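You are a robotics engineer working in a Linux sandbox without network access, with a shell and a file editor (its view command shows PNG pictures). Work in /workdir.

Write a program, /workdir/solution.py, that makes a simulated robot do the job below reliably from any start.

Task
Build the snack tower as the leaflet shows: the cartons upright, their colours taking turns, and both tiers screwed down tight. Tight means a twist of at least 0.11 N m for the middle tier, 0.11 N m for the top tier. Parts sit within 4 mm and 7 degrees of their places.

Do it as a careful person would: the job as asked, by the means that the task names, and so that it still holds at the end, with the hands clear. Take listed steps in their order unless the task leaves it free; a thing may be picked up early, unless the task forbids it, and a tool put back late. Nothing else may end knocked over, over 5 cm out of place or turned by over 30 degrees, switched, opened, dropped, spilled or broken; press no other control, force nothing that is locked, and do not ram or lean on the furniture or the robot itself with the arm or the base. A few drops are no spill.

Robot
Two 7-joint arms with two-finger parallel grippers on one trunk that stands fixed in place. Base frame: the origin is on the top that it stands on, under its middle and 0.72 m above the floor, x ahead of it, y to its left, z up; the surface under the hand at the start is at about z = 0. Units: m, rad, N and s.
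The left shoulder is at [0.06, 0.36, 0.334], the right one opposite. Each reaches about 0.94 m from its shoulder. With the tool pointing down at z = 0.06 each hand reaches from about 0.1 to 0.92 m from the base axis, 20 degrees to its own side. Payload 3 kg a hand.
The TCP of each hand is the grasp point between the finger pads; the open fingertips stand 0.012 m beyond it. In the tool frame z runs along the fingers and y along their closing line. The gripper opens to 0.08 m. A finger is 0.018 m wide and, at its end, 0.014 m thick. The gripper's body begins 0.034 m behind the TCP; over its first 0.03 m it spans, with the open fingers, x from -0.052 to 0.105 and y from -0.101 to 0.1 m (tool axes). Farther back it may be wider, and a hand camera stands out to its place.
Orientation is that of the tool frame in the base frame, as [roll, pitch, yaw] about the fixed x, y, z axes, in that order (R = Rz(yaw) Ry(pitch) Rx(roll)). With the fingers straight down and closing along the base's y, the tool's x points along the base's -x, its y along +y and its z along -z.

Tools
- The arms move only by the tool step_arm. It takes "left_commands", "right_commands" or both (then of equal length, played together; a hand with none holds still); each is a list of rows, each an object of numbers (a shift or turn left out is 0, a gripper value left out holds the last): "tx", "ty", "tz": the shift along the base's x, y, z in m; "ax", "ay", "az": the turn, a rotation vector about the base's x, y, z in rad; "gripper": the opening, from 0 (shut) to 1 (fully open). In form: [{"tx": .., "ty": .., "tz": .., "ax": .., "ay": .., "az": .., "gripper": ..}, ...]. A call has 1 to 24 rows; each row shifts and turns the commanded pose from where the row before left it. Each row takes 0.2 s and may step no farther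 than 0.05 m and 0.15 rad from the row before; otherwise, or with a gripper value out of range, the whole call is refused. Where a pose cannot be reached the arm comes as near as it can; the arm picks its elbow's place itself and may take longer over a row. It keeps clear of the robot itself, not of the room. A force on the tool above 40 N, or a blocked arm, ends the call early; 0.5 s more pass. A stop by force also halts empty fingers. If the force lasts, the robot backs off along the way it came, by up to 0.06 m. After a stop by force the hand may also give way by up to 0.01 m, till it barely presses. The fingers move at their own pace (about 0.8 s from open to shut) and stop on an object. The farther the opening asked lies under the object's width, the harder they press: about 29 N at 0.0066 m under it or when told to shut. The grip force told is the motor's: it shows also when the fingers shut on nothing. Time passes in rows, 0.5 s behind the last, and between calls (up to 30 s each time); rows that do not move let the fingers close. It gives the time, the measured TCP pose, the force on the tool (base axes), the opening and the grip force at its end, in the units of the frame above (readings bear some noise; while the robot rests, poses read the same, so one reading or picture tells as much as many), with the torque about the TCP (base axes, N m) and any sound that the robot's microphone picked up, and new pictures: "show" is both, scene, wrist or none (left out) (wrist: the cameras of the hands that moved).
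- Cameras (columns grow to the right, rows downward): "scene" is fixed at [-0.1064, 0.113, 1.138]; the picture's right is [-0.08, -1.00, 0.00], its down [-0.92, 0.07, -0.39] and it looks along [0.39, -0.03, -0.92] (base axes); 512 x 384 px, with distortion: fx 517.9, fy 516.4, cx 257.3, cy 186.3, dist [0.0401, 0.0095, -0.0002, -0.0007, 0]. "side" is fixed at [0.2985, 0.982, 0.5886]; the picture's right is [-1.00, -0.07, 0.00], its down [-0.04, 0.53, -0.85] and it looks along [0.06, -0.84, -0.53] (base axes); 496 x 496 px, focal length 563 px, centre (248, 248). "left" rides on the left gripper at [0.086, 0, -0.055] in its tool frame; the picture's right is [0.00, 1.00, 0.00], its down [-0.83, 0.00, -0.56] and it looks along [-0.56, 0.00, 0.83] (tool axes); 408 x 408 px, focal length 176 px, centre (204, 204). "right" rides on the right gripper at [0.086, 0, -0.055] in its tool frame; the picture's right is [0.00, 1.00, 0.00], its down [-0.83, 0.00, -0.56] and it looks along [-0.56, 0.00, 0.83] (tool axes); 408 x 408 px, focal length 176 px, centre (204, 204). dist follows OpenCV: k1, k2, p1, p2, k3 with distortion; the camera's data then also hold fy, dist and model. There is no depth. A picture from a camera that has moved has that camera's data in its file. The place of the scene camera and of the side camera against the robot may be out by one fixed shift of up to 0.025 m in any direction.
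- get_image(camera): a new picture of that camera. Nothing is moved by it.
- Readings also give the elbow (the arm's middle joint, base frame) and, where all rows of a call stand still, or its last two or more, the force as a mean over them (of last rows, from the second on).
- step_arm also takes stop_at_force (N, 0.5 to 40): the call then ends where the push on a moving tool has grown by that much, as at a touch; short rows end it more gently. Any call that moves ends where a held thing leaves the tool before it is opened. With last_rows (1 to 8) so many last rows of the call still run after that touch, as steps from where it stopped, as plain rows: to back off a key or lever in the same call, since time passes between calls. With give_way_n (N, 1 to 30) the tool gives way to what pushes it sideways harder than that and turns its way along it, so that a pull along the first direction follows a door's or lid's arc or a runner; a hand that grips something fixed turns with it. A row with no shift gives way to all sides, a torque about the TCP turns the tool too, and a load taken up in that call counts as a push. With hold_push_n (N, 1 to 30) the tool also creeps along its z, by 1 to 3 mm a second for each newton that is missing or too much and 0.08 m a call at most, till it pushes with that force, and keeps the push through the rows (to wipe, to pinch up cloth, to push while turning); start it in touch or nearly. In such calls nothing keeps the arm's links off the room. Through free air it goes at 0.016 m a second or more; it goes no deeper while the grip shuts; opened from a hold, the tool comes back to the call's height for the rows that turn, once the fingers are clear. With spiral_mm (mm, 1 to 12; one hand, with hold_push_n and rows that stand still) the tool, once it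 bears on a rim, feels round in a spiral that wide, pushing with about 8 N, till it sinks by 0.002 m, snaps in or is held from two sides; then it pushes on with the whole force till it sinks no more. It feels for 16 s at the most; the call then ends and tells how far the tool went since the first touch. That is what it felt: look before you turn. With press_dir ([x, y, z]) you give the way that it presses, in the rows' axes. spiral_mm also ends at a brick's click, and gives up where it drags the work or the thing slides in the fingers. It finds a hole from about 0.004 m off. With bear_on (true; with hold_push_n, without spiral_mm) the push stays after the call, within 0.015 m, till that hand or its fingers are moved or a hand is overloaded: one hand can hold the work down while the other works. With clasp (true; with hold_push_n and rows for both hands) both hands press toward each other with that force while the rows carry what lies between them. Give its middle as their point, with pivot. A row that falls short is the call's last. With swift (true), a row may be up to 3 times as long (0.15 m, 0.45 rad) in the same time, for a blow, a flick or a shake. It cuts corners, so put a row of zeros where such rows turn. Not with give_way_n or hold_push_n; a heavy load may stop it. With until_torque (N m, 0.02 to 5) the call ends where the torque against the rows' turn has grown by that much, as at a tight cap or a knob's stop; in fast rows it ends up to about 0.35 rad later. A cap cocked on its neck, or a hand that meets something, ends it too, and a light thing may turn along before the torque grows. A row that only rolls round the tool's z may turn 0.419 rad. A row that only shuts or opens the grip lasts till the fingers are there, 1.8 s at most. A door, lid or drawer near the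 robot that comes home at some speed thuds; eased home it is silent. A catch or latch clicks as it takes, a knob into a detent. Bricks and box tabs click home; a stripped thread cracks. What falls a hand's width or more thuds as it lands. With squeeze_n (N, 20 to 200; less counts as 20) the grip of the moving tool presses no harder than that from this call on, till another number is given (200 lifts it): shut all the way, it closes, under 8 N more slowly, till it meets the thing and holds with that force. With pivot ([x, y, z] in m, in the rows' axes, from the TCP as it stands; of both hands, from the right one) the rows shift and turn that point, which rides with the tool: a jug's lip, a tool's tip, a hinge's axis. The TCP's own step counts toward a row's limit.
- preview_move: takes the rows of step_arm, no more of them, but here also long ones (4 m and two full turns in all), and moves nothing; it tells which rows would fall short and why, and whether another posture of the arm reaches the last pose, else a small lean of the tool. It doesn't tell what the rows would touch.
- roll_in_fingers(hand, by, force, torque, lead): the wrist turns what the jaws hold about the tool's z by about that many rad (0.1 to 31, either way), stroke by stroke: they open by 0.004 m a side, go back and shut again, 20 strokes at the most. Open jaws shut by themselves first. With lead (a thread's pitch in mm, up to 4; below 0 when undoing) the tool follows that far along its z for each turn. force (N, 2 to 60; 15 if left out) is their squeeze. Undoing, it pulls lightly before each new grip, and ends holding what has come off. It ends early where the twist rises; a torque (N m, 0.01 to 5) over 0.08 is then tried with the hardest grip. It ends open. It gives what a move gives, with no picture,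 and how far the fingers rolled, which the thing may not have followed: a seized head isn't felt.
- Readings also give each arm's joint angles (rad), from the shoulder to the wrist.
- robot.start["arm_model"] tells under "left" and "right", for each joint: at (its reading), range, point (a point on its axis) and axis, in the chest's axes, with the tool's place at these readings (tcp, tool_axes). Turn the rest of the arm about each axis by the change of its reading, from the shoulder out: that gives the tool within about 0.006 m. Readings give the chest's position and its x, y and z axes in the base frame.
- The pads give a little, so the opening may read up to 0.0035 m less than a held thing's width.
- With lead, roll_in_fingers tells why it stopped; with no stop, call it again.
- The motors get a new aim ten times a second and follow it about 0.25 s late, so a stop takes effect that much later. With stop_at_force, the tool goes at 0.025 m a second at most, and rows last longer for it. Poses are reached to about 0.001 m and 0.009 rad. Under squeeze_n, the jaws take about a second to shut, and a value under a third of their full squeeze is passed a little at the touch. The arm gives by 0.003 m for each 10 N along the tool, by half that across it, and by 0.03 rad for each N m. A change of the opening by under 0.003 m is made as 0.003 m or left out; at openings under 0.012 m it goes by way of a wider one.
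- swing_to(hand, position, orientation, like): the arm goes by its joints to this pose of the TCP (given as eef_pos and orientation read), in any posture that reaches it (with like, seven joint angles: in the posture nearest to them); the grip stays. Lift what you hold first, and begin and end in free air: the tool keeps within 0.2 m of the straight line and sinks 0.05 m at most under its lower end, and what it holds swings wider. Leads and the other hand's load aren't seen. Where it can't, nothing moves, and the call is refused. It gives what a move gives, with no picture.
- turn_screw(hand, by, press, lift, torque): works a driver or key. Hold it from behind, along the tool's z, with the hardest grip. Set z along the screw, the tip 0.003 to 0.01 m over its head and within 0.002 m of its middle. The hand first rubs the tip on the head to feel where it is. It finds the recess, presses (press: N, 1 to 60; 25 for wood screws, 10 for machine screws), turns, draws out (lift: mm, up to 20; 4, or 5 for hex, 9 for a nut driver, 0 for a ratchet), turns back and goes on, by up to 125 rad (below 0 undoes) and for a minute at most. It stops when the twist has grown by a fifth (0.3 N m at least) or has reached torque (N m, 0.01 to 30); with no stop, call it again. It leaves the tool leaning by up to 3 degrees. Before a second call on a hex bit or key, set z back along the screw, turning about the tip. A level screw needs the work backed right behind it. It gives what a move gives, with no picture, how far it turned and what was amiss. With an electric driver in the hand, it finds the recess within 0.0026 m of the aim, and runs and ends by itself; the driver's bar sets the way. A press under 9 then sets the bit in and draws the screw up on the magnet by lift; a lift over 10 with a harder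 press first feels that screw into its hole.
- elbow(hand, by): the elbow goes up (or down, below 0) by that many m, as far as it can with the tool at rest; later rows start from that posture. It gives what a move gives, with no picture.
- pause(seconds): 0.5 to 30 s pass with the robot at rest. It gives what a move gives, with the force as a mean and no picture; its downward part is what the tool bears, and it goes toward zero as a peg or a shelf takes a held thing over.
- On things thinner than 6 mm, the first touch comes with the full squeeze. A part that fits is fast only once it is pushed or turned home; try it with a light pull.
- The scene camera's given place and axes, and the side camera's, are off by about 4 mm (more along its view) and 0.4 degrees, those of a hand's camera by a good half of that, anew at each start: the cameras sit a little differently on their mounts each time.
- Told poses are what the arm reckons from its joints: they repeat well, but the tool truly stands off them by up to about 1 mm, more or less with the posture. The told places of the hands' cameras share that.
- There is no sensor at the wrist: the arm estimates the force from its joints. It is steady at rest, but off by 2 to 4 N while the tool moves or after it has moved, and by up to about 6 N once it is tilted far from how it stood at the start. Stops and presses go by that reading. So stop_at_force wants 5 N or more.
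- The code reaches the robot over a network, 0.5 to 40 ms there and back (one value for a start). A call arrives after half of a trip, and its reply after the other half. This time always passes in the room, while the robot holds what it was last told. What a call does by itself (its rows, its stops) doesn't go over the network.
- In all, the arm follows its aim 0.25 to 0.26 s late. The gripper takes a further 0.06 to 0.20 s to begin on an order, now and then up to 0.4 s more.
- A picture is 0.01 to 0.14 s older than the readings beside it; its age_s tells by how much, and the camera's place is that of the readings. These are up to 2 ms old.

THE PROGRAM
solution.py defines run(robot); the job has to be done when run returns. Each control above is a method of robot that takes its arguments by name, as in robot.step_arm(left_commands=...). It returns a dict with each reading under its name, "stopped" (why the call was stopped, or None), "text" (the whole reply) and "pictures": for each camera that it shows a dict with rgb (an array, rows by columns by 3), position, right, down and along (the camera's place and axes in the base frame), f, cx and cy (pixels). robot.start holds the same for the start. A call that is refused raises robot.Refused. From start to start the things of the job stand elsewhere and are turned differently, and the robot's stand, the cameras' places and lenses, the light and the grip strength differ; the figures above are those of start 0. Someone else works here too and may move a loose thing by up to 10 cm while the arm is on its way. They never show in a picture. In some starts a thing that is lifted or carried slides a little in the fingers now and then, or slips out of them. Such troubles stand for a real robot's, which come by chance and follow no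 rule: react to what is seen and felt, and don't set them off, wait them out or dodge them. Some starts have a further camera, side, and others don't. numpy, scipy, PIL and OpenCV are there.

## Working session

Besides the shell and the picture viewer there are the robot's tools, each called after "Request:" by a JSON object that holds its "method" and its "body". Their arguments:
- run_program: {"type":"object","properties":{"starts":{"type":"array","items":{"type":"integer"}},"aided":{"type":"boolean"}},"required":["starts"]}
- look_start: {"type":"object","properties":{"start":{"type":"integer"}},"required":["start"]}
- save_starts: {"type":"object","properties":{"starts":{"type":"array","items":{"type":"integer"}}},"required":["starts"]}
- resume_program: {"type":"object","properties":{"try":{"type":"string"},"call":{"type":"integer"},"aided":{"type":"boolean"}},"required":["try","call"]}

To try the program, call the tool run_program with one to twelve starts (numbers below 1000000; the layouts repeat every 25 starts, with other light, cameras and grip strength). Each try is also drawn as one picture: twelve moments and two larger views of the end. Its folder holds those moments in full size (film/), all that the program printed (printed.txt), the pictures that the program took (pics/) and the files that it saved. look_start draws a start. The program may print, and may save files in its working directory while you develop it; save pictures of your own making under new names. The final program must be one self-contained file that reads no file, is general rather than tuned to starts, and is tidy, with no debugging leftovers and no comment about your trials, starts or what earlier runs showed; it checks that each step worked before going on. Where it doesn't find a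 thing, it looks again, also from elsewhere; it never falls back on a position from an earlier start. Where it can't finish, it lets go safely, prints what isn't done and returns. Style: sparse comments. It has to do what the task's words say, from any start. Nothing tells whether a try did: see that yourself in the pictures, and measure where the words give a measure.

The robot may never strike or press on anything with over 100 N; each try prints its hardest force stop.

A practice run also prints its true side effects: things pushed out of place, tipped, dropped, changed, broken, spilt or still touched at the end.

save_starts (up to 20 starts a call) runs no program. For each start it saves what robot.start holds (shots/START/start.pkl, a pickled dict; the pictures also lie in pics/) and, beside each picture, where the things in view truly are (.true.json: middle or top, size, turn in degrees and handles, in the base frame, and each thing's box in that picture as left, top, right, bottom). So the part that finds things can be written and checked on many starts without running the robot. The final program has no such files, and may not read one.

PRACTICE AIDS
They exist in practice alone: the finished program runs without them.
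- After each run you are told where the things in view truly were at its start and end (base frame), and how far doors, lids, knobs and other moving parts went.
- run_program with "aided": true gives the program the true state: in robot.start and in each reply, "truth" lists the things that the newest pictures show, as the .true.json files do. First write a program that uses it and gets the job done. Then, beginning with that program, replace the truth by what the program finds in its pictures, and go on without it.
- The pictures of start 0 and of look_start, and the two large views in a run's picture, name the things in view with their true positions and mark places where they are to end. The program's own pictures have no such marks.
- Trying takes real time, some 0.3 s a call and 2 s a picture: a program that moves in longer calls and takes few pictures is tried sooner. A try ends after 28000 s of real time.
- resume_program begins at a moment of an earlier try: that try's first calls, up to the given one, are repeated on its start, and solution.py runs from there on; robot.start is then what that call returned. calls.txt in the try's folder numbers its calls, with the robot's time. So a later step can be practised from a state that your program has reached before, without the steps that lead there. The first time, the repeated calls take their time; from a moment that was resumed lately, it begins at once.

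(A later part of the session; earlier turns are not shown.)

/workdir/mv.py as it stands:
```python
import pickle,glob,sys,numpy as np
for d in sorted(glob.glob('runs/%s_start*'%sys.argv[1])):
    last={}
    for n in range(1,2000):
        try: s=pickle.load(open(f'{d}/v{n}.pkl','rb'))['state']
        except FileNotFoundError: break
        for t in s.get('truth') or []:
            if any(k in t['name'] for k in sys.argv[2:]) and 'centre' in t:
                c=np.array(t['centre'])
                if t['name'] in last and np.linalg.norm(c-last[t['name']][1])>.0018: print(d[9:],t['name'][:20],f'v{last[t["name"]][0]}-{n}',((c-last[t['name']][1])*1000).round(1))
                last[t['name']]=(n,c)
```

```bash
cd /workdir && export OMP_NUM_THREADS=1 && ./sm.sh 035 2>&1 | head -80; cat src/s2_models.py | sed -n 1,141p
```

```text
035_start146: aside 5 push 0 real 2315 cpu 89 | 3 it did not go in 1 stopped (right hand): the held t 2 the stick did not go in 2 things are not where they were 
035_start147: aside 1 push 0 real 1787 cpu 76 | 2 things are not where they were 
035_start151: aside 3 push 1 real 2406 cpu 105 | 1 it did not go in 3 stopped (right hand): the held t 1 stopped in row 12 (left hand): t 2 things are not where they were 
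035_start153: aside 2 push 0 real 1904 cpu 70 | 1 it did not go in 1 the grasp missed 1 the stick did not go in 
035_start154: aside 6 push 0 real 1988 cpu 76 | 1 things are not where they were 
035_start156: aside 10 push 0 real 2339 cpu 93 | 5 it did not go in 1 the grasp missed 4 things are not where they were 
035_start159: aside 2 push 10 real 5429 cpu 2020 | 141 a swing fell short 2 no free way 1 the fingers met something 1 things are not where they were 1 raceback (most recent call last): 
035_start165: aside 4 push 28 real 4291 cpu 225 | 1 a swing fell short 4 it did not go in 2 it hangs otherwise than thought 1 stopped (right hand): the arm wa 1 the grasp missed 1 the hole is not seen from two si 3 the stick did not go in 1 things are not where they were 
035_start166: aside 5 push 0 real 2175 cpu 110 | 3 the grasp missed 1 the hoop is not in the hand 2 things are not where they were 
035_start170: aside 2 push 0 real 1737 cpu 72 | 1 the fingers met something 1 the stick did not go in 
035_start172: aside 1 push 0 real 1641 cpu 61 |
035_start174: aside 5 push 0 real 1960 cpu 82 |


# ---------------------------------------------------------------- shapes

# A sample of a crease between faces a and b, or of a round side of that radius about the tangent.
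EDGE = np.dtype([('p', float, 3), ('tangent', float, 3), ('radius', float), ('a', float, 3), ('b', float, 3),
                 ('owner', int)])


def sphere_points(n):
    z = (np.arange(n) + 0.5) / n * 2 - 1
    angle = np.arange(n) * 2.399963
    return np.stack([np.sqrt(1 - z * z) * np.cos(angle), np.sqrt(1 - z * z) * np.sin(angle), z], 1)


def edge_samples(solids, step):
    found = []

    def add(p, tangent, radius=0.0, a=(0, 0, 0), b=(0, 0, 0)):
        e = np.zeros(len(p), EDGE)
        R = axes(s['T']).T
        e['p'], e['tangent'], e['a'], e['b'] = apply(s['T'], p), tangent @ R, a @ R, b @ R
        e['radius'], e['owner'] = radius, owner
        found.append(e)

    def spread(half):
        n = int(2 * half / step + 0.3)
        return ((np.arange(n) + 1) / (n + 1) * 2 - 1)[:, None] * half

    eye = np.eye(3)
    for owner, s in enumerate(solids):
        half = s['half']
        if not s['paint']:
            continue
        if not half.any():
            add(np.zeros((48, 3)), sphere_points(48), s['grow'])
        elif s['round']:
            ring = rz(np.linspace(0, 2 * np.pi, max(12, int(6 * half[0] / step + 0.3)), endpoint=False))
            out, along = ring[:, :3, 0], ring[:, :3, 1]
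            for sign in (-1, 1):
                add(out * half[0] + sign * half[2] * UP, along, a=out, b=sign * UP)
                add(spread(half[2]) * UP, sign * UP, half[0])
        else:
            for i, u, v in itertools.product(range(3), (-1, 1), (-1, 1)):
                a, b = u * eye[(i + 1) % 3], v * eye[(i + 2) % 3]
                add(spread(half[i]) * eye[i] + (a + b) * half, eye[i], a=a, b=b)
    return np.concatenate(found)


class Shape:
    def __init__(self, *solids, step=0.003):
        self.solids = join(*solids)
        self.edges = edge_samples(self.solids, step)
        self.radius = norm(self.edges['p']).max() + self.solids['grow'].max()


def around(n):
    return rz(np.arange(n) * 2 * np.pi / n)


def hand_solids(width):
    finger = join(block((-0.009, 0.009), (0, 0.0145), (-0.006, 0.012)),
                  box(at(0, 0.0155, -0.015) @ rx(0.62), (0.021, 0.011, 0.022)),
                  block((-0.0105, 0.0105), (0.003, 0.0265), (-0.036, -0.022)))
    return join(moved(finger, at(y=width / 2)), moved(finger, rz(np.pi) @ at(y=width / 2)),
                block((-0.021, 0.021), (-0.102, 0.102), (-0.11, -0.034)),
                block((-0.053, 0.075), (-0.018, 0.018), (-0.1, -0.047)),
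                block((0.068, 0.106), (-0.022, 0.022), (-0.09, -0.046)),
                block((-0.025, 0.025), (-0.095, 0.095), (-0.145, -0.11)),
                drum(0.05, -0.16, -0.09))


def finger_shape(width, frame):
    lines = np.array([[8.7, 13.5, 9.9, 8.8, 10.0, 10.0], [8.9, 14.4, -4.2, 8.9, 14.3, 8.1],
                      [8.9, 9.0, 8.1, 9.0, 9.3, -3.9], [7.0, 8.2, -5.5, -7.2, 8.6, -5.3],
                      [10.3, 24.5, -21.5, 8.8, 16.6, -7.0], [10.1, 24.9, -32.2, 10.2, 25.1, -23.4],
                      [-9.1, 8.7, -6.9, -10.9, 15.8, -19.1]]).reshape(-1, 2, 3) / 1000 + (0, width / 2, 0)
    lines = apply(frame, np.concatenate([lines[:, ::-1], lines * (1, -1, 1)]))
    shape = Shape(ball((0, 0, -1), 0.001, 'white'))
    shape.edges = np.zeros(len(lines) * 7, EDGE)
    shape.edges['p'] = np.linspace(lines[:, 0], lines[:, 1], 7, axis=1).reshape(-1, 3)
    shape.edges['tangent'] = np.repeat(unit(lines[:, 1] - lines[:, 0]), 7, 0)
    return shape


def hoop_shape():
    shape = Shape(drum(HOOP_RADIUS + 0.0013, 0, HOOP_HEIGHT, 'purple'), step=0.006)
    outer = shape.edges[shape.edges['radius'] == 0]
    inner = outer.copy()
    inner['p'] -= 0.0026 * outer['a']
    inner['a'] *= -1
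    shape.edges = np.concatenate([outer, inner])
    shape.edges['owner'] = np.round(np.arctan2(shape.edges['p'][:, 1], shape.edges['p'][:, 0]) / (15 * DEG)) % 24
    shape.solids = join(box(around(24) @ at(HOOP_RADIUS - 0.0003, 0, HOOP_HEIGHT / 2), (0.002, 0.021, HOOP_HEIGHT), 'purple'),
                        block((-0.024, 0.024), (-0.095, -0.080), (0, HOOP_HEIGHT), 'purple'))
    return shape


def squashed(shape, grasp, share):
    """A soft shape pressed to a share of its size along the closing line of a grasp."""
    out, press = copy.deepcopy(shape), grasp @ np.diag([1, share, 1, 1]) @ inv(grasp)
    out.edges['p'], out.solids['T'][:, :3, 3] = apply(press, shape.edges['p']), apply(press, pos(shape.solids['T']))
    return out


BIG, SMALL = np.array([0.048, 0.022, 0.088]), np.array([0.038, 0.017, 0.056])
CARTONS = {'red': BIG, 'teal': BIG, 'pink': SMALL, 'yellow': SMALL}
TIERS = ('middle', 'top')
BASE_POCKETS = around(6) @ at(0, 0.061, 0.020)
MIDDLE_POCKETS = around(4) @ at(0, 0.048, 0.0045)
POCKET_DEPTH, HOLE_DEPTH = 0.012, 0.020
BASE_SEAT, MIDDLE_SEAT, SCREW = 0.112, 0.066, 0.012
HOLES = around(3) @ at(0, 0.0135, 0.035)
HOOP_RADIUS, HOOP_HEIGHT = 0.080, 0.022
HEAD, STICK = 0.0107, 0.0655
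BOARD = 0.008

SHAPES = {name: Shape(box(at(), size, name)) for name, size in CARTONS.items()}
SHAPES['base'] = Shape(drum(0.097, 0.001, 0.018, 'yellow'), drum(0.093, 0, 0.020),
                       box(BASE_POCKETS @ at(z=0.0055), (0.0548, 0.0283, 0.011), 'brown'),
                       drum(0.016, 0.020, BASE_SEAT, 'beige'), drum(0.004, BASE_SEAT, BASE_SEAT + SCREW))
SHAPES['middle'] = Shape(drum(0.072, 0.0035, 0.0045, 'beige'), drum(0.066, 0, 0.004),
                         box(MIDDLE_POCKETS @ at(z=0.0059), (0.0451, 0.024, 0.0118), 'brown'),
                         drum(0.0147, 0.0045, 0.065, 'beige'), drum(0.004, 0.065, MIDDLE_SEAT + SCREW))
SHAPES['top'] = Shape(drum(0.056, 0.0035, 0.0045, 'beige'), drum(0.050, 0, 0.004), drum(0.020, 0.0045, 0.035, 'beige'),
                      drum(0.0023, -0.0014, -0.0013, 'brown', HOLES))
SHAPES['lollipop'] = Shape(ball((0, 0, 0), HEAD, 'orange'), drum(0.0072, -0.014, -0.004), drum(0.0045, -0.024, -0.014),
                           drum(0.0018, 0.0012 - STICK, -0.022, 'white'), step=0.002)
# The wrapper's outline: radius and height of points on it, and the way out from each.
WRAPPER = np.array([(9.3, 5.3, 0.9, 0.5), (10.7, 0, 1, 0), (9.8, -5, 1, -0.3), (8.2, -8, 0.9, -0.5), (6.6, -10, 0.8, -0.6),
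                    (4.2, -13, 0.8, -0.6), (3, -15.5, 1, 0), (3.7, -17.3, 1, 0.3), (4.4, -19, 1, 0.3), (2, -20.5, 0, -1)]) / 1000
SHAPES['holder'] = Shape(box(at(z=0.01), (0.0237, 0.14, 0.02), 'plain'),
                         drum(0.0026, 0.0186, 0.0187, 'brown', at(y=np.array([-0.057, 0, 0.057]))))
SHAPES['hoop'] = hoop_shape()
SHAPES['carton board'] = Shape(box(at(z=BOARD / 2), (0.22, 0.29, BOARD), 'wood'), step=0.012)
SHAPES['parts board'] = Shape(box(at(z=BOARD / 2), (0.30, 0.33, BOARD), 'wood'), step=0.012)
SHAPES['side table'] = Shape(block((-0.2, 0.2), (0, 0.5), (-0.001, 0), 'wood'), step=0.012)
SHAPES['side table'].edges = SHAPES['side table'].edges[SHAPES['side table'].edges['p'][:, 1] < 0.001]
SHAPES['leaflet'] = Shape(block((0, 0.02), (-0.21, 0.21), (-0.001, 0), 'paper'),
                          box(ry(-60 * DEG) @ at(0.15, 0, -0.001), (0.30, 0.42, 0.002), 'paper'), step=0.01)
TABLE_WIDTH = 1.218
```

```bash
cd /workdir && grep -v "^look" runs/035_start159/out.txt | cut -c1-220 | head -150
```

```text
   1 1.8 step l n5 by(-147.3 292.4 -106.0|3.2 14.8 -24.9) e(-0.1 0.2 -0.2|-0.3 0.1 0.0) F[1.7, 0.7, 0.6] Tz 0.25 z249.8 w80.0 
   4 3.7 step l n6 by(119.6 -69.5 20.2|0.2 -0.3 -74.9) e(-0.3 -1.1 0.6|0.0 -0.4 -0.2) F[-0.9, 0.5, -0.3] Tz -0.06 z270.6 w80.0 
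   7 5.6 step l n5 by(-19.6 -179.2 -0.9|-4.9 5.6 -69.9) e(-0.0 0.3 0.0|0.1 0.2 0.2) F[0.1, 0.6, 1.1] Tz 0.1 z269.7 w80.0 
   10 7.7 step l n7 by(-80.2 59.7 -20.0|14.8 -11.5 84.2) e(-0.2 0.4 -0.5|0.1 -0.4 0.1) F[0.0, -1.7, -0.7] Tz -0.02 z249.2 w80.0 
   13 9.8 step l n7 by(-59.6 -160.3 0.5|-6.2 -6.3 84.8) e(0.4 0.0 0.3|0.1 0.1 -0.2) F[-0.6, -1.4, -0.6] Tz 0.02 z250.0 w80.0 
   16 11.5 step l n5 by(129.5 -69.9 19.9|0.1 -0.1 70.1) e(0.5 -0.3 -0.1|-0.2 0.1 0.1) F[-2.3, -1.1, -0.5] Tz 0.4 z269.8 w80.0 
 FOUND [12.2s] base[0.36 0.01 0.  ] q0.74 hoop[ 0.51 -0.44  0.01] q0.77 middle[ 0.38 -0.18  0.01] q0.75 top[ 0.54 -0.2   0.01] q0.77 holder[ 0.34 -0.39  0.01] q0.85 parts board[ 0.45 -0.3  -0.  ] q0.78 carton board[ 0.36
 FOUND [0.1s] missing {}
   19 27.7 swin r dq 0.01 e(0.1 -0.0 -0.0) q[-0.  -0.6  0.   1.8  0.   1.6  0.3] z685.9 w80.0 
MOVE seat teal[0.502 0.168 0.049] lean 40 -> [0.327 0.062 0.064] lean 0 left cost 0.5 w22 tilt 10/30 [0.6s] real 70
   20 30.6 swin l dq 0.02 e(-0.2 -0.4 0.0) q[0.3 0.1 0.1 2.3 0.  0.9 0.2] z205.0 w80.0 
   21 33.1 step l n1 g38.0 e(0.0 0.0 -0.2|0.0 0.0 0.0) F[-1.9, -0.4, -1.1] Tz 0.2 z204.8 w37.0 
  look v13 0.1s teal q0.82 d(-0.2 0.4 0.2|0.1 0.2 0.5) err(-0.4 -0.2 0.1) tilt 40.2/40;
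   23 37.4 step l n18 by(0.0 0.9 -89.7|-0.1 0.5 0.7) e(0.1 -0.5 0.2|-0.0 0.0 0.2) F[-0.8, -1.0, 0.2] Tz 0.23 z115.3 w37.0 
  look v14 0.1s teal q0.77 d(0.6 0.3 -0.5|0.5 -0.3 0.3) err(0.2 0.1 -0.4) tilt 39.9/40;
   25 40.6 step l n13 by(-4.5 1.6 -30.2|0.1 -0.1 -0.1) e(-0.1 0.2 0.0|-0.1 0.1 0.1) F[-0.1, -1.1, -0.2] Tz 0.06 z85.1 w37.0 
   26 42.0 step l n1 g0.0 e(0.1 0.1 -0.1|0.0 0.0 0.0) F[-0.1, -1.2, -0.2] Tz 0.06 z85.0 w21.5 
   27 43.1 step l n3 by(0.0 0.0 26.0|0.0 0.0 0.0) e(-0.2 -0.2 0.5|-0.1 0.0 0.0) F[-2.2, -1.5, -0.5] Tz 0.25 z111.5 w21.5 
   28 44.1 swin l dq 0.02 e(-0.3 0.3 0.1) q[0.3 0.1 0.1 2.3 0.  0.9 0.2] z201.4 w21.5 
  look v15 0.1s hold q0.88 (-0.5 -0.0 -0.1|0.1 0.4 -0.3) err(1.1 -0.4 -1.2) tilt 40.0/40;
 PUT seat teal[0.502 0.169 0.165] lean 40 -> [0.327 0.062 0.064] lean 0 left cost 0.2 w22 tilt 30 [0.0s]
   30 48.5 swin l dq 0.04 e(-0.4 -0.2 0.2) q[ 0.6 -0.1 -0.   2.5  0.6  1.  -2.4] z215.4 w21.5 
  look v16 0.1s hold q0.88 (-0.6 -0.0 -0.1|0.1 0.6 -0.3) err(-0.6 -0.0 0.2) tilt 0.4/0; base q0.67 d(0.4 0.3 -0.0|-0.0 0.0 -0.1) err(0.4 -0.2 0.0) tilt 0.0/0;
   32 52.8 step l n18 by(0.7 0.4 -89.5|0.2 0.3 -0.2) e(-0.2 -0.5 -0.8|-0.2 -0.3 -0.2) F[0.1, -1.0, 0.0] Tz 0.28 z125.1 w21.5 
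  look v17 0.1s hold q0.83 (-0.8 0.0 0.1|0.1 0.8 -0.2) err(-0.4 -0.4 0.1) tilt 0.5/0; base q0.60 d(-0.6 -0.5 0.0|-0.0 0.0 0.1) err(-0.1 -0.7 0.0) tilt 0.0/0;
   34 53.9 step l n2 by(-0.3 0.5 -8.5|0.1 0.5 0.4) e(-0.0 0.0 -0.6|-0.4 0.2 0.0) F[-1.3, 0.4, -0.7] Tz 0.41 z116.0 w21.5 
   35 56.0 step l n8 by(0.0 -0.0 -16.4|0.4 -0.2 -0.0) e(-0.3 0.1 0.5|0.3 -0.0 0.0) F[-2.2, -1.0, 1.3] Tz 0.27 z100.1 w21.5 
  look v18 0.1s hold q0.83 (-0.9 -0.0 0.1|0.1 0.5 -0.3) err(-0.4 -0.6 0.4) tilt 0.3/0;
   37 57.1 step l n1 g31.0 e(0.0 0.0 0.0|0.0 0.0 0.0) F[-2.2, -1.0, 1.6] Tz 0.27 z100.1 w31.5 
   38 58.2 step l n3 by(13.2 7.7 25.8|0.0 0.0 0.0) e(0.1 0.6 0.2|-0.1 -0.0 -0.1) F[-1.7, -0.3, -0.9] Tz 0.27 z126.1 w31.5 
   39 59.3 swin l dq 0.01 e(0.1 -0.0 0.2) q[ 0.6 -0.1 -0.   2.5  0.6  1.  -2.4] z214.7 w31.5 
  look v19 0.1s teal q0.80 d(0.7 1.1 -0.0|0.7 0.2 0.2) err(0.5 0.0 -0.0) tilt 0.7/0;
 SEATED teal (0.4 1.0 -0.0|-0.3 1.0 -179.6)
MOVE seat red[0.466 0.392 0.052] lean 0 -> [ 0.389 -0.043  0.064] lean 0 left cost 0.0 w22 tilt 0/0 [0.8s] real 138
   41 65.3 swin l dq 0.06 e(-0.1 0.0 -0.2) q[-0.1 -0.2 -0.   2.7  0.   0.7  0.8] z202.2 w31.5 
   42 66.3 step l n1 g38.0 e(-0.2 0.0 -0.1|0.2 -0.4 -0.0) F[0.2, -1.7, 0.9] Tz 0.08 z202.1 w38.5 
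  look v20 0.1s red q0.93 d(0.1 0.2 0.3|0.1 0.1 0.2) err(0.4 -1.0 -0.1) tilt 0.1/0;
   44 70.5 step l n18 by(-0.4 0.3 -89.4|0.2 0.9 0.3) e(0.8 -0.4 -0.4|-0.3 0.4 0.1) F[-0.2, -0.2, -0.6] Tz 0.3 z112.3 w38.5 
  look v21 0.1s red q0.94 d(0.1 0.2 -0.0|-0.2 0.2 -0.2) err(0.5 -0.8 -0.1) tilt 0.3/0;
   46 73.4 step l n11 by(-0.3 0.7 -24.8|0.2 -0.4 -0.4) e(-0.1 -0.0 -0.8|0.0 -0.2 -0.1) F[-1.3, -1.4, -0.7] Tz 0.21 z86.7 w38.5 
   47 74.7 step l n1 g0.0 e(-0.1 0.2 0.2|0.1 0.1 0.0) F[-0.1, -0.4, 1.5] Tz 0.3 z86.9 w21.5 
   48 75.9 step l n3 by(0.0 0.0 26.0|0.0 0.0 0.0) e(0.1 0.3 1.2|0.0 0.0 0.0) F[0.6, 0.3, -2.3] Tz 0.31 z114.1 w21.5 
   49 77.2 swin l dq 0.06 e(0.2 0.0 -0.2) q[-0.1 -0.2 -0.   2.7  0.   0.7  0.8] z202.9 w21.5 
  look v22 0.1s hold q0.91 (-0.4 0.1 -0.6|-0.2 0.5 -0.0) err(0.3 -0.3 -0.2) tilt 0.7/0;
 PUT seat red[0.467 0.392 0.168] lean 1 -> [ 0.389 -0.043  0.064] lean 0 left cost 0.0 w22 tilt 1 [0.0s]
   51 79.9 swin l dq 0.11 e(0.5 0.6 -0.1) q[ 0.6  0.1  0.3  2.3 -0.1  0.7  1.5] z214.9 w21.5 
  look v23 0.2s hold q0.92 (-0.4 -0.0 -0.7|-0.1 0.6 -0.1) err(0.2 -0.2 -0.3) tilt 0.7/1; base q0.63 d(0.6 0.5 0.0|0.0 -0.0 -0.5) err(0.5 -0.1 0.0) tilt 0.0/0;
   53 85.0 step l n18 by(-0.1 -0.0 -89.0|0.3 0.6 -0.6) e(-0.5 -0.3 0.5|-0.0 -0.0 0.1) F[1.5, -0.7, 0.4] Tz 0.02 z126.4 w21.5 
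  look v24 0.2s hold q0.89 (-0.5 0.0 -0.7|-0.1 0.6 -0.2) err(1.2 -0.2 -0.9) tilt 0.1/0; base q0.65 d(0.0 0.1 0.0|0.0 0.0 -0.0) err(0.5 -0.0 0.0) tilt 0.0/0;
   55 86.2 step l n2 by(0.5 0.2 -9.4|0.1 -0.1 -0.3) e(0.4 -0.2 -0.2|-0.1 0.1 -0.2) F[-1.1, -1.8, -1.7] Tz 0.31 z116.8 w21.5 
   56 88.5 step l n9 by(-0.4 0.2 -16.8|0.1 -0.1 0.2) e(-0.4 -0.2 0.9|0.2 -0.4 -0.2) F[0.6, -0.6, -0.4] Tz 0.18 z100.9 w21.5 
  look v25 0.1s hold q0.91 (-0.8 -0.0 -0.5|-0.1 0.4 -0.2) err(1.0 0.3 -0.3) tilt 0.7/1;
   58 89.6 step l n1 g31.0 e(0.0 0.0 -0.1|0.0 0.0 0.0) F[0.5, -0.6, -0.1] Tz 0.18 z100.8 w31.3 
   59 90.7 step l n3 by(-0.4 -0.1 25.0|0.0 0.0 0.0) e(0.2 0.6 -0.7|0.0 0.0 0.0) F[0.7, -0.2, 0.1] Tz 0.14 z125.1 w31.3 
   60 91.8 swin l dq 0.01 e(-0.3 0.1 0.6) q[ 0.7  0.1  0.2  2.3 -0.   0.7  1.5] z214.7 w31.3 
  look v26 0.1s red q0.87 d(-0.7 -0.6 -0.0|-0.2 0.6 -0.7) err(0.5 -0.3 -0.0) tilt 0.7/0;
 SEATED red (-0.3 -0.4 -0.0|1.0 0.4 179.1)
MOVE seat red[0.399 0.119 0.028] lean 65 -> [0.389 0.063 0.064] lean 0 left cost 1.4 w48 tilt 15/50 [0.3s] real 200
   62 96.0 swin l dq 0.03 e(-0.1 0.3 -0.0) q[ 0.5 -0.   0.2  2.6 -0.4  0.7 -0.8] z158.2 w31.3 
   63 97.1 step l n1 g64.0 e(0.0 0.0 -0.1|0.0 0.0 -0.1) F[-1.2, -0.1, 1.3] Tz -0.05 z158.1 w64.3 
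  look v27 0.1s red q0.86 d(0.4 0.5 -0.5|-0.0 -0.2 0.3) err(0.1 -0.1 -0.2) tilt 65.3/66;
   65 101.6 step l n19 by(0.2 0.3 -90.5|-0.3 1.3 0.2) e(-0.1 -0.4 -0.7|-0.3 0.2 -0.2) F[-0.6, -2.0, -0.7] Tz 0.23 z66.9 w64.3 
  look v28 0.1s red q0.87 d(-0.0 -0.4 0.2|-0.0 -0.3 -0.0) err(0.1 -0.5 -0.0) tilt 65.4/66;
   67 104.8 step l n13 by(1.6 7.9 -28.4|0.2 -0.2 0.2) e(-0.2 -0.6 -0.2|0.1 -0.0 0.3) F[-1.3, -0.5, 0.0] Tz 0.27 z38.3 w64.3 
   68 106.2 step l n1 g0.0 e(0.0 -0.1 0.2|-0.0 -0.1 -0.0) F[-1.5, -0.5, 0.1] Tz 0.27 z38.5 w47.1 
   69 107.3 step l n3 by(0.0 0.0 26.0|0.0 0.0 0.0) e(-0.4 0.6 0.0|0.0 0.1 0.0) F[0.9, 0.6, -0.9] Tz -0.12 z64.5 w47.1 
   70 108.5 swin l dq 0.05 e(0.2 -0.6 0.1) q[ 0.5 -0.   0.2  2.6 -0.4  0.7 -0.8] z154.7 w47.1 
  look v29 0.1s hold q0.88 (0.1 0.1 1.1|-0.2 0.5 0.3) err(0.5 -0.6 -1.1) tilt 66.2/66;
 PUT seat red[0.4   0.119 0.143] lean 66 -> [0.389 0.063 0.064] lean 0 left cost 0.5 w48 tilt 50 [0.0s]
   72 109.9 swin l dq 0.01 e(-0.4 0.5 0.3) q[ 0.4 -0.2  0.   2.8 -0.5  0.6 -0.9] z155.1 w47.1 
   73 112.9 swin l dq 0.07 e(-0.2 -0.5 0.2) q[ 0.3  0.1  0.1  2.5  1.1  1.  -2.5] z182.4 w46.9 
  look v30 0.2s hold q0.90 (0.1 -0.0 1.1|-0.2 0.5 0.2) err(-0.8 -1.9 0.0) tilt 0.7/1; base q0.65 d(-0.3 -0.5 0.0|0.0 0.0 0.4) err(0.2 -0.6 0.0) tilt 0.0/0;
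   75 117.2 step l n18 by(-0.7 0.2 -89.3|0.5 0.4 0.2) e(1.2 -0.0 -0.7|0.1 -0.2 -0.3) F[-1.4, -0.6, -1.1] Tz 0.24 z92.4 w46.9 
  look v31 0.1s hold q0.82 (0.1 0.0 1.1|-0.2 0.7 0.3) err(-0.3 -1.8 -0.0) tilt 0.4/0; base q0.69 d(-0.1 0.0 0.0|0.0 0.0 0.4) err(0.1 -0.5 0.0) tilt 0.0/0;
   77 118.3 step l n2 by(-1.7 0.5 -8.3|-0.2 0.4 0.8) e(-0.3 0.2 -0.5|-0.1 0.1 0.3) F[-0.9, 0.2, -1.9] Tz 0.39 z83.6 w46.9 
   78 120.5 step l n8 by(0.3 -0.2 -16.5|0.1 -0.1 -0.3) e(0.2 -0.7 0.0|0.2 0.4 0.1) F[-3.2, -2.1, 0.1] Tz 0.35 z67.1 w46.9 
  look v32 0.1s hold q0.83 (-0.1 0.0 1.0|-0.2 0.5 0.4) err(-0.7 -2.0 -0.4) tilt 0.4/0;
   80 121.6 step l n1 g57.0 e(0.0 0.1 -0.1|-0.0 -0.0 -0.1) F[-2.9, -1.4, 0.1] Tz 0.37 z67.0 w57.0 
   81 122.7 step l n3 by(9.7 16.7 15.8|0.0 0.0 0.0) e(-0.2 0.3 0.2|0.0 0.0 0.1) F[-1.6, -1.3, -1.0] Tz 0.51 z83.0 w57.0 
   82 123.8 swin l dq 0.02 e(0.2 0.1 0.4) q[ 0.2  0.1  0.2  2.5  1.1  1.1 -2.5] z172.9 w57.0 
  look v33 0.1s red q0.58 d(0.0 0.4 -0.1|0.1 0.1 0.6) err(0.1 -0.0 -0.1) tilt 0.2/0;
   84 128.8 swin l dq 0.29 e(0.2 -0.2 0.8) q[0.4 0.  0.3 2.2 0.1 1.1 0.5] z260.9 w57.0 
  look v34 0.1s
 SEATED red (-0.1 0.3 -0.2|0.4 0.2 0.4)
MOVE seat teal[0.297 0.338 0.052] lean 0 -> [0.419 0.01  0.064] lean 0 right cost 0.4 w22 tilt 0/0 [0.2s] real 272
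   86 131.0 swin l dq 0.01 e(-0.7 0.6 0.1) q[-0.  -0.7  0.   1.8  0.   1.6  0.3] z686.2 w57.0 
   87 133.7 swin r dq 0.03 e(0.1 -0.7 -0.3) q[ 0.4  0.1  0.3  1.6 -0.3  1.4  0.9] z497.7 w80.0 
   88 135.6 swin r dq 0.04 e(-0.1 -1.2 -0.6) q[ 0.8  0.8  0.6  1.3 -0.5  1.2  1.5] z202.1 w80.0 
   89 138.1 step r n1 g38.0 e(-0.4 1.2 0.7|-0.1 0.5 0.1) F[0.6, 0.8, -0.2] Tz 0.0 z202.8 w38.4 
  look v35 0.1s teal q0.87 d(0.1 0.2 0.0|0.1 0.1 0.1) err(-0.1 -0.3 -0.2) tilt 0.2/0;
   91 143.0 step r n21 by(-49.2 4.8 -89.7|-0.6 0.2 0.3) e(1.6 -0.2 -0.6|0.1 -0.4 -0.3) F[0.1, 0.7, -0.7] Tz -0.06 z112.5 w38.4 
  look v36 0.1s teal q0.92 d(-0.1 0.2 -0.4|-0.1 -0.0 -0.4) err(-0.1 -0.1 -0.6) tilt 0.2/0;
   93 145.8 step r n11 by(-1.4 0.8 -24.8|-0.2 0.4 -0.2) e(-0.6 -1.0 -0.7|-0.1 0.0 0.3) F[0.1, 0.8, 0.1] Tz -0.08 z87.0 w38.4 
   94 147.1 step r n1 g0.0 e(-0.5 0.3 0.5|0.0 0.0 0.0) F[-0.6, 0.9, 0.2] Tz -0.11 z87.5 w21.5 
   95 148.3 step r n3 by(0.0 0.0 26.0|0.0 0.0 0.0) e(0.5 -0.2 -0.2|0.0 0.0 0.0) F[-0.9, 0.5, -0.8] Tz -0.2 z113.3 w21.5 
   96 149.2 swin r dq 0.05 e(0.3 0.1 0.5) q[ 0.8  0.9  0.6  1.2 -0.5  1.2  1.5] z204.5 w21.5 
  look v37 0.1s hold q0.86 (-0.8 -0.0 0.1|-0.3 0.3 -0.1) err(0.8 0.1 -0.8) tilt 0.8/1;
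 PUT seat teal[0.348 0.333 0.168] lean 1 -> [0.419 0.01  0.064] lean 0 right cost 0.0 w22 tilt 0 [0.0s]
   98 153.1 swin r dq 0.04 e(0.6 0.1 0.2) q[ 0.6  0.1  0.2  2.3 -0.   0.7 -0.8] z216.4 w21.5 
  look v38 0.1s hold q0.86 (-0.4 0.0 0.1|-0.2 0.1 -0.2) err(-0.0 1.0 -1.3) tilt 0.7/1; base q0.75 d(0.0 -0.0 0.0|0.0 0.0 -0.6) err(0.1 -0.6 0.0) tilt 0.0/0;
   100 157.4 step r n18 by(-0.4 -0.5 -89.0|-0.2 0.6 -0.3) e(-0.1 0.2 0.8|0.0 -0.1 0.2) F[-1.1, 1.0, 0.7] Tz -0.06 z128.2 w21.5 
  look v39 0.1s hold q0.90 (-0.6 -0.0 0.1|-0.1 0.1 0.1) err(0.6 1.1 -1.4) tilt 0.3/0; base q0.75 d(-0.0 0.3 0.0|0.0 0.0 -0.2) err(0.1 -0.3 0.0) tilt 0.0/0;
   102 158.6 step r n2 by(-0.3 -0.6 -9.9|-0.0 0.3 -0.1) e(-0.9 0.4 0.2|0.3 0.3 0.1) F[-0.9, 0.5, 0.5] Tz 0.03 z118.5 w21.5 
   103 160.9 step r n9 by(0.9 -0.4 -17.2|-0.3 -0.3 -0.1) e(0.7 0.4 0.2|0.1 0.1 -0.3) F[0.3, 3.3, 1.1] Tz 0.0 z101.5 w21.5 
  look v40 0.1s hold q0.89 (-0.9 0.1 0.2|-0.0 -0.1 -0.3) err(0.6 1.2 -1.3) tilt 0.4/0;
   105 161.9 step r n1 g31.0 e(0.0 -0.9 -0.9|-0.4 -0.2 -0.0) F[0.1, 0.4, -0.1] Tz -0.06 z100.6 w31.5 
   106 163.1 step r n3 by(-0.1 0.1 25.0|0.0 0.0 0.0) e(-0.2 0.3 -0.3|0.0 0.0 0.0) F[0.4, 0.5, -0.6] Tz -0.14 z125.3 w31.5 
   107 164.1 swin r dq 0.02 e(0.1 0.3 -0.3) q[ 0.6  0.1  0.2  2.3 -0.   0.7 -0.8] z215.3 w31.5 
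  look v41 0.1s teal q0.87 d(0.6 -0.5 -0.0|0.5 -0.2 0.4) err(0.6 -0.5 -0.0) tilt 0.5/0;
 SEATED teal (0.5 -0.0 -0.0|0.3 0.7 -179.5)
MOVE aside red[0.211 0.097 0.024] lean 90 -> [0.38  0.343 0.052] lean 0 left cost 2.0 w22 tilt 10/80 [0.5s] real 338
   109 167.5 swin r dq 0.02 e(1.1 0.4 -0.2) q[ 0.  -0.6 -0.   1.8 -0.   1.6 -0.8] z686.3 w31.5 
   110 173.3 swin l dq 0.03 e(0.1 -0.5 0.2) q[ 1.3 -0.3 -0.1  2.9 -0.4  1.  -3.5] z156.2 w57.0 
   111 174.6 swin l dq 0.01 e(0.2 0.1 -0.3) q[ 1.1 -0.2  0.2  2.8 -0.4  0.7 -3.5] z155.4 w57.0 
   112 175.7 step l n1 g38.0 e(0.1 0.1 0.0|-0.1 0.0 -0.0) F[-0.3, 1.6, 0.9] Tz 0.06 z155.4 w37.9 
  look v42 0.1s red q0.93 d(-0.1 -0.0 -0.6|0.2 0.8 0.2) err(-0.5 -0.7 -0.4) tilt 89.7/90;
   114 177.4 swin l dq 0.03 e(-0.2 -0.3 -0.1) q[ 0.5  0.1  0.6  2.8 -0.5  0.4 -3.5] z65.8 w37.9 
  look v43 0.1s red q0.93 d(0.3 0.2 0.1|-0.3 -0.4 -0.1) err(-0.1 -0.5 -0.3) tilt 89.6/90;
   116 181.5 step l n17 by(3.2 6.9 -39.3|-0.2 0.2 -0.4) e(0.7 -0.2 0.7|-0.1 0.3 -0.1) F[-1.1, -1.7, 2.1] Tz 0.15 z27.2 w37.9 
   117 182.8 step l n1 g0.0 e(0.0 -0.1 -0.1|0.1 -0.0 0.0) F[-1.1, -1.7, 2.5] Tz 0.15 z27.1 w21.5 
   118 183.9 step l n3 by(0.0 0.0 26.0|0.0 0.0 0.0) e(-0.3 0.6 -0.2|-0.1 0.0 -0.0) F[-2.1, 0.1, -0.1] Tz 0.1 z52.9 w21.5 
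   119 185.5 swin l dq 0.01 e(0.1 -0.0 -0.1) q[ 1.  -0.2  0.2  2.9 -0.4  0.7 -3.5] z141.8 w21.5 
  look v44 0.1s hold q0.78 (-1.1 -0.0 0.6|0.4 -0.1 -0.2) err(0.7 0.3 -0.4) tilt 96.2/96;
 PUT aside red[0.209 0.095 0.143] lean 96 -> [0.38  0.343 0.052] lean 0 left cost 1.9 w22 tilt 80 [0.1s]
   121 189.0 swin l dq 0.02 e(-0.1 -0.6 0.4) q[ 0.2 -0.4  0.   2.9 -0.   1.5 -1.7] z196.3 w21.5 
   122 192.4 swin l dq 0.02 e(0.3 0.3 -0.2) q[-0.4  0.3  0.   2.3  0.7  1.8  0.3] z202.1 w21.5 
  look v45 0.1s hold q0.80 (-1.2 -0.0 0.6|0.1 0.2 -0.2) err(0.3 -1.7 -1.1) tilt 0.7/0;
   124 196.6 step l n18 by(-0.3 -0.3 -89.1|0.7 -0.1 0.6) e(-0.1 -0.2 -0.9|0.3 0.0 0.3) F[-2.6, 0.3, -1.2] Tz 0.62 z112.1 w21.5 
  look v46 0.1s hold q0.78 (-1.3 0.0 0.7|0.1 -0.2 -0.2) err(0.1 -1.6 -0.9) tilt 0.6/1;
   126 198.1 step l n4 by(-0.0 0.3 -19.5|-0.6 0.1 -0.3) e(0.1 -0.4 0.6|0.1 -0.3 -0.3) F[-2.2, -1.5, -3.2] Tz 0.46 z93.2 w21.5 
   127 199.4 step l n4 by(-0.1 0.4 -5.6|-0.1 0.3 0.3) e(-0.1 0.7 -0.3|-0.1 0.2 0.2) F[-2.0, -1.8, -3.2] Tz 0.25 z87.3 w21.5 
  look v47 0.1s hold q0.75 (-1.3 0.0 0.6|0.1 -0.2 -0.2) err(-0.7 -0.9 -1.3) tilt 0.3/0;
   129 200.5 step l n1 g31.0 e(0.0 0.0 -0.1|-0.1 0.0 0.1) F[-2.1, -1.8, -2.8] Tz 0.26 z87.2 w31.5 
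   130 201.8 step l n4 by(19.6 34.2 6.7|0.0 0.0 0.0) e(-0.2 0.5 0.2|0.1 -0.0 -0.1) F[-3.0, -2.0, -3.1] Tz 0.81 z94.1 w31.5 
   131 202.9 swin l dq 0.03 e(-0.2 -0.1 0.7) q[-0.4  0.4 -0.   2.2  0.6  1.8  0.3] z183.9 w31.5 
  look v48 0.1s red q0.92 d(-0.1 0.8 -0.1|-0.0 -0.3 0.1) err(-0.1 -0.8 -0.1) tilt 0.1/0;
MOVE seat red[0.38  0.344 0.052] lean 0 -> [0.297 0.01  0.064] lean 0 left cost 0.2 w22 tilt 10/10 [0.1s] real 409
   133 207.2 swin l dq 0.01 e(-0.4 -0.5 -0.1) q[ 0.  -0.4 -0.1  2.8  0.2  0.8 -2.2] z206.8 w31.5 
   134 208.1 step l n1 g38.0 e(0.6 0.3 0.1|0.1 0.1 -0.0) F[-2.6, 1.5, -1.6] Tz 0.13 z206.9 w38.5 
  look v49 0.1s red q0.94 d(0.1 0.2 -0.2|-0.1 0.1 -0.0) err(0.0 -0.6 -0.3) tilt 0.2/0;
   136 212.4 step l n18 by(-1.8 0.2 -90.0|0.7 -1.1 0.3) e(-0.5 -0.3 0.5|0.0 0.1 0.1) F[-1.5, -1.1, -0.4] Tz 0.13 z117.4 w38.5 
  look v50 0.1s red q0.85 d(-0.2 -0.0 0.3|0.3 -0.1 0.1) err(-0.2 -0.6 0.0) tilt 0.1/0;
   138 215.6 step l n13 by(-2.2 -4.5 -29.9|-0.1 -0.2 0.0) e(0.8 0.9 0.3|0.1 0.2 -0.0) F[-0.8, -1.0, -1.2] Tz 0.21 z87.8 w38.5 
   139 216.9 step l n1 g0.0 e(0.0 0.1 0.0|-0.0 -0.0 0.0) F[-1.0, -1.1, -1.2] Tz 0.26 z87.8 w21.5 
   140 218.1 step l n3 by(0.0 0.0 26.0|0.0 0.0 0.0) e(-0.2 0.0 -0.2|0.0 0.0 0.0) F[-1.6, -1.4, -0.8] Tz 0.12 z113.6 w21.5 
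   141 219.3 swin l dq 0.03 e(-0.1 0.3 0.0) q[ 0.1 -0.4 -0.1  2.9  0.2  0.8 -2.2] z203.4 w21.5 
  look v51 0.9s hold q0.66 (-1.7 0.0 0.6|0.2 0.4 -0.1) err(-0.5 -1.5 -0.6) tilt 1.6/2;
 PUT seat red[0.38  0.342 0.167] lean 2 -> [0.297 0.01  0.064] lean 0 left cost 0.0 w22 tilt 10 [0.0s]
   143 222.8 swin l dq 0.06 e(-0.2 -0.4 0.2) q[ 0.6 -0.1  0.5  2.5 -0.2  0.9 -3.5] z215.7 w21.5 
  look v52 0.1s hold q0.88 (-1.5 0.1 0.6|0.1 0.1 -0.1) err(0.1 0.2 -1.1) tilt 7.5/8; base q0.69 d(0.4 0.4 0.0|0.0 0.0 -0.3) err(0.5 0.1 0.0) tilt 0.0/0;
```

```bash
cd /workdir && grep -n -E "^MOVE|SETBACK|FOUND|SEATED" runs/035_start159/out.txt | cut -c1-200 | sed -n 10,75p; python mv.py 035 teal 2>&1 | grep -A12 159 | head -40
```

```text
110: SEATED teal (0.5 -0.0 -0.0|0.3 0.7 -179.5)
111:MOVE aside red[0.211 0.097 0.024] lean 90 -> [0.38  0.343 0.052] lean 0 left cost 2.0 w22 tilt 10/80 [0.5s] real 338
137:MOVE seat red[0.38  0.344 0.052] lean 0 -> [0.297 0.01  0.064] lean 0 left cost 0.2 w22 tilt 10/10 [0.1s] real 409
160: SEATED red (0.6 -2.6 0.1|-1.9 4.6 179.9)
161:MOVE aside pink[0.208 0.235 0.019] lean 90 -> [0.38  0.343 0.027] lean 90 left cost 5.0 w56 tilt 40/40 [1.2s] real 469
184:MOVE aside teal[0.191 0.272 0.011] lean 90 -> [0.3   0.223 0.019] lean 90 left cost 6.8 w48 tilt 40/40 [1.0s] real 528
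209:SETBACK things are not where they were
220: FOUND [0.5s] teal[0.13 0.25 0.01] q0.87 missing {}
221:MOVE push teal[0.135 0.248 0.011] lean 90 -> [0.07  0.201 0.011] lean 90 right cost 11.7 w0 tilt 28/28 [14.4s] real 603
243: FOUND [0.4s] teal[0.09 0.22 0.01] q0.87 missing {}
244:MOVE turn teal[0.091 0.221 0.011] lean 90 -> [0.091 0.221 0.011] lean 90 left cost 4.0 w48 tilt 10/10 [0.7s] real 671
247:SETBACK no free way
248:MOVE push teal[0.091 0.221 0.011] lean 90 -> [0.065 0.206 0.011] lean 90 right cost 6.8 w0 tilt 20/20 [13.4s] real 693
260:SETBACK the fingers met something
264:MOVE push teal[0.091 0.222 0.011] lean 90 -> [0.062 0.213 0.011] lean 90 right cost 8.2 w0 tilt 44/44 [12.4s] real 746
283: FOUND [0.4s] teal[0.07 0.22 0.01] q0.91 missing {}
284:MOVE turn teal[0.075 0.217 0.011] lean 90 -> [0.075 0.217 0.011] lean 90 left cost 6.3 w48 tilt 20/20 [0.9s] real 788
287:SETBACK no free way
288:MOVE push teal[0.075 0.217 0.011] lean 90 -> [0.049 0.233 0.011] lean 90 right cost 8.2 w0 tilt 28/28 [13.9s] real 807
308: FOUND [0.4s] teal[0.06 0.23 0.01] q0.94 missing {}
309:MOVE push teal[0.061 0.23  0.011] lean 90 -> [0.033 0.242 0.011] lean 90 right cost 10.9 w0 tilt 44/44 [13.1s] real 866
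330: FOUND [0.5s] teal[0.04 0.24 0.01] q0.93 missing {}
331:MOVE turn teal[0.045 0.235 0.01 ] lean 90 -> [0.045 0.235 0.01 ] lean 90 left cost 6.0 w48 tilt 40/40 [1.6s] real 917
343:SETBACK a swing fell short
344:MOVE push teal[0.045 0.235 0.01 ] lean 90 -> [0.074 0.241 0.01 ] lean 90 left cost 18.3 w0 tilt 44/44 [10.4s] real 945
371: FOUND [0.5s] teal[0.04 0.24 0.01] q0.94 missing {}
372:MOVE push teal[0.045 0.236 0.011] lean 90 -> [0.094 0.247 0.011] lean 90 left cost 20.7 w0 tilt 44/44 [11.1s] real 1029
397: FOUND [0.5s] teal[0.05 0.24 0.01] q0.93 missing {}
398:MOVE push teal[0.045 0.235 0.011] lean 90 -> [0.094 0.247 0.011] lean 90 left cost 22.1 w0 tilt 44/44 [11.2s] real 1118
424: FOUND [0.5s] teal[0.05 0.24 0.01] q0.93 missing {}
425:MOVE push teal[0.045 0.236 0.011] lean 90 -> [0.094 0.247 0.011] lean 90 left cost 23.4 w0 tilt 44/44 [11.8s] real 1208
452: FOUND [0.5s] teal[0.05 0.24 0.01] q0.94 missing {}
453:MOVE push teal[0.045 0.235 0.011] lean 90 -> [0.094 0.247 0.011] lean 90 left cost 24.8 w0 tilt 44/44 [11.3s] real 1309
479: FOUND [0.4s] teal[0.05 0.24 0.01] q0.93 missing {}
480:MOVE aside teal[0.045 0.235 0.011] lean 90 -> [0.58  0.483 0.044] lean 0 left cost 6.2 w48 tilt 20/70 [12.2s] real 1392
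490:SETBACK a swing fell short
491:MOVE aside teal[0.045 0.235 0.012] lean 90 -> [0.58  0.483 0.044] lean 0 left cost 9.2 w48 tilt 20/70 [11.9s] real 1435
498:SETBACK a swing fell short
499:MOVE aside teal[0.045 0.235 0.012] lean 90 -> [0.58  0.483 0.044] lean 0 left cost 11.5 w48 tilt 10/80 [11.6s] real 1466
505:SETBACK a swing fell short
506:MOVE aside teal[0.046 0.235 0.012] lean 90 -> [0.58  0.483 0.044] lean 0 left cost 14.2 w48 tilt 20/70 [10.9s] real 1493
513:SETBACK a swing fell short
514:MOVE aside teal[0.046 0.236 0.011] lean 90 -> [0.58  0.483 0.044] lean 0 left cost 16.3 w48 tilt 10/80 [10.6s] real 1519
520:SETBACK a swing fell short
521:MOVE aside teal[0.046 0.236 0.011] lean 90 -> [0.58  0.483 0.044] lean 0 left cost 19.4 w48 tilt 10/80 [10.1s] real 1543
527:SETBACK a swing fell short
528:MOVE aside teal[0.046 0.236 0.011] lean 90 -> [0.58  0.483 0.044] lean 0 left cost 22.4 w48 tilt 10/80 [11.1s] real 1568
534:SETBACK a swing fell short
535:MOVE aside teal[0.046 0.236 0.011] lean 90 -> [0.58  0.483 0.044] lean 0 left cost 25.4 w48 tilt 10/80 [11.4s] real 1595
541:SETBACK a swing fell short
542:MOVE aside teal[0.046 0.236 0.011] lean 90 -> [0.58  0.483 0.044] lean 0 left cost 28.4 w48 tilt 10/80 [11.5s] real 1622
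548:SETBACK a swing fell short
549:MOVE aside teal[0.046 0.236 0.011] lean 90 -> [0.58  0.483 0.044] lean 0 left cost 31.4 w48 tilt 10/80 [11.5s] real 1647
555:SETBACK a swing fell short
556:MOVE aside teal[0.046 0.236 0.011] lean 90 -> [0.58  0.483 0.044] lean 0 left cost 34.4 w48 tilt 10/80 [11.5s] real 1675
562:SETBACK a swing fell short
563:MOVE aside teal[0.046 0.236 0.011] lean 90 -> [0.58  0.483 0.044] lean 0 left cost 37.4 w48 tilt 10/80 [11.4s] real 1700
569:SETBACK a swing fell short
570:MOVE aside teal[0.046 0.236 0.011] lean 90 -> [0.58  0.483 0.044] lean 0 left cost 40.4 w48 tilt 10/80 [10.1s] real 1725
576:SETBACK a swing fell short
577:MOVE aside teal[0.046 0.236 0.011] lean 90 -> [0.58  0.483 0.044] lean 0 left cost 43.4 w48 tilt 10/80 [11.3s] real 1749
583:SETBACK a swing fell short
584:MOVE aside teal[0.046 0.236 0.011] lean 90 -> [0.58  0.483 0.044] lean 0 left cost 46.4 w48 tilt 10/80 [10.3s] real 1775
590:SETBACK a swing fell short
591:MOVE aside teal[0.046 0.236 0.011] lean 90 -> [0.58  0.483 0.044] lean 0 left cost 49.4 w48 tilt 10/80 [11.3s] real 1800
597:SETBACK a swing fell short
start146 teal biscuit carton v158-159 [-89.  58.   0.]
start146 teal biscuit carton v159-159 [95. 47.  0.]
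start146 teal biscuit carton v159-159 [  -6. -105.    0.]
start146 teal biscuit carton v159-160 [-89.  58.   0.]
start146 teal biscuit carton v160-160 [95. 47.  0.]
start146 teal biscuit carton v160-160 [  -6. -105.    0.]
start146 teal biscuit carton v160-161 [-89.  58.   0.]
start146 teal biscuit carton v161-161 [95. 47.  0.]
start146 teal biscuit carton v161-161 [  -6. -105.    0.]
start146 teal biscuit carton v161-162 [-89.  58.   0.]
start146 teal biscuit carton v162-162 [95. 47.  0.]
start146 teal biscuit carton v162-162 [  -6. -105.    0.]
start146 teal biscuit carton v162-163 [-89.  58.   0.]
start146 teal biscuit carton v163-163 [95. 47.  0.]
start146 teal biscuit carton v163-163 [  -6. -105.    0.]
start146 teal biscuit carton v163-164 [-89.  58.   0.]
--
start147 teal biscuit carton v158-159 [-62.  84.   0.]
start147 teal biscuit carton v159-159 [104.  12.   0.]
start147 teal biscuit carton v159-159 [-42. -96.   0.]
start151 teal biscuit carton v1-1 [-79. -83. -28.]
start151 teal biscuit carton v1-1 [147.  23.  28.]
start151 teal biscuit carton v1-2 [-68.  60.   0.]
start151 teal biscuit carton v2-2 [-79. -83. -28.]
start151 teal biscuit carton v2-2 [147.  23.  28.]
start151 teal biscuit carton v2-3 [-68.  60.   0.]
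start151 teal biscuit carton v3-3 [-79. -83. -28.]
start151 teal biscuit carton v3-3 [147.  23.  28.]
start151 teal biscuit carton v3-4 [-68.  60.   0.]
start151 teal biscuit carton v4-4 [-79. -83. -28.]
start151 teal biscuit carton v4-4 [147.  23.  28.]
start151 teal biscuit carton v4-5 [-68.  60.   0.]
--
start151 teal biscuit carton v158-159 [-106.   -9.    0.]
start151 teal biscuit carton v159-159 [ 61. -85.   0.]
start151 teal biscuit carton v159-159 [45. 94.  0.]
start151 teal biscuit carton v159-160 [-106.   -9.    0.]
start151 teal biscuit carton v160-160 [ 61. -85.   0.]
start151 teal biscuit carton v160-160 [45. 94.  0.]
start151 teal biscuit carton v160-161 [-106.   -9.    0.]
```

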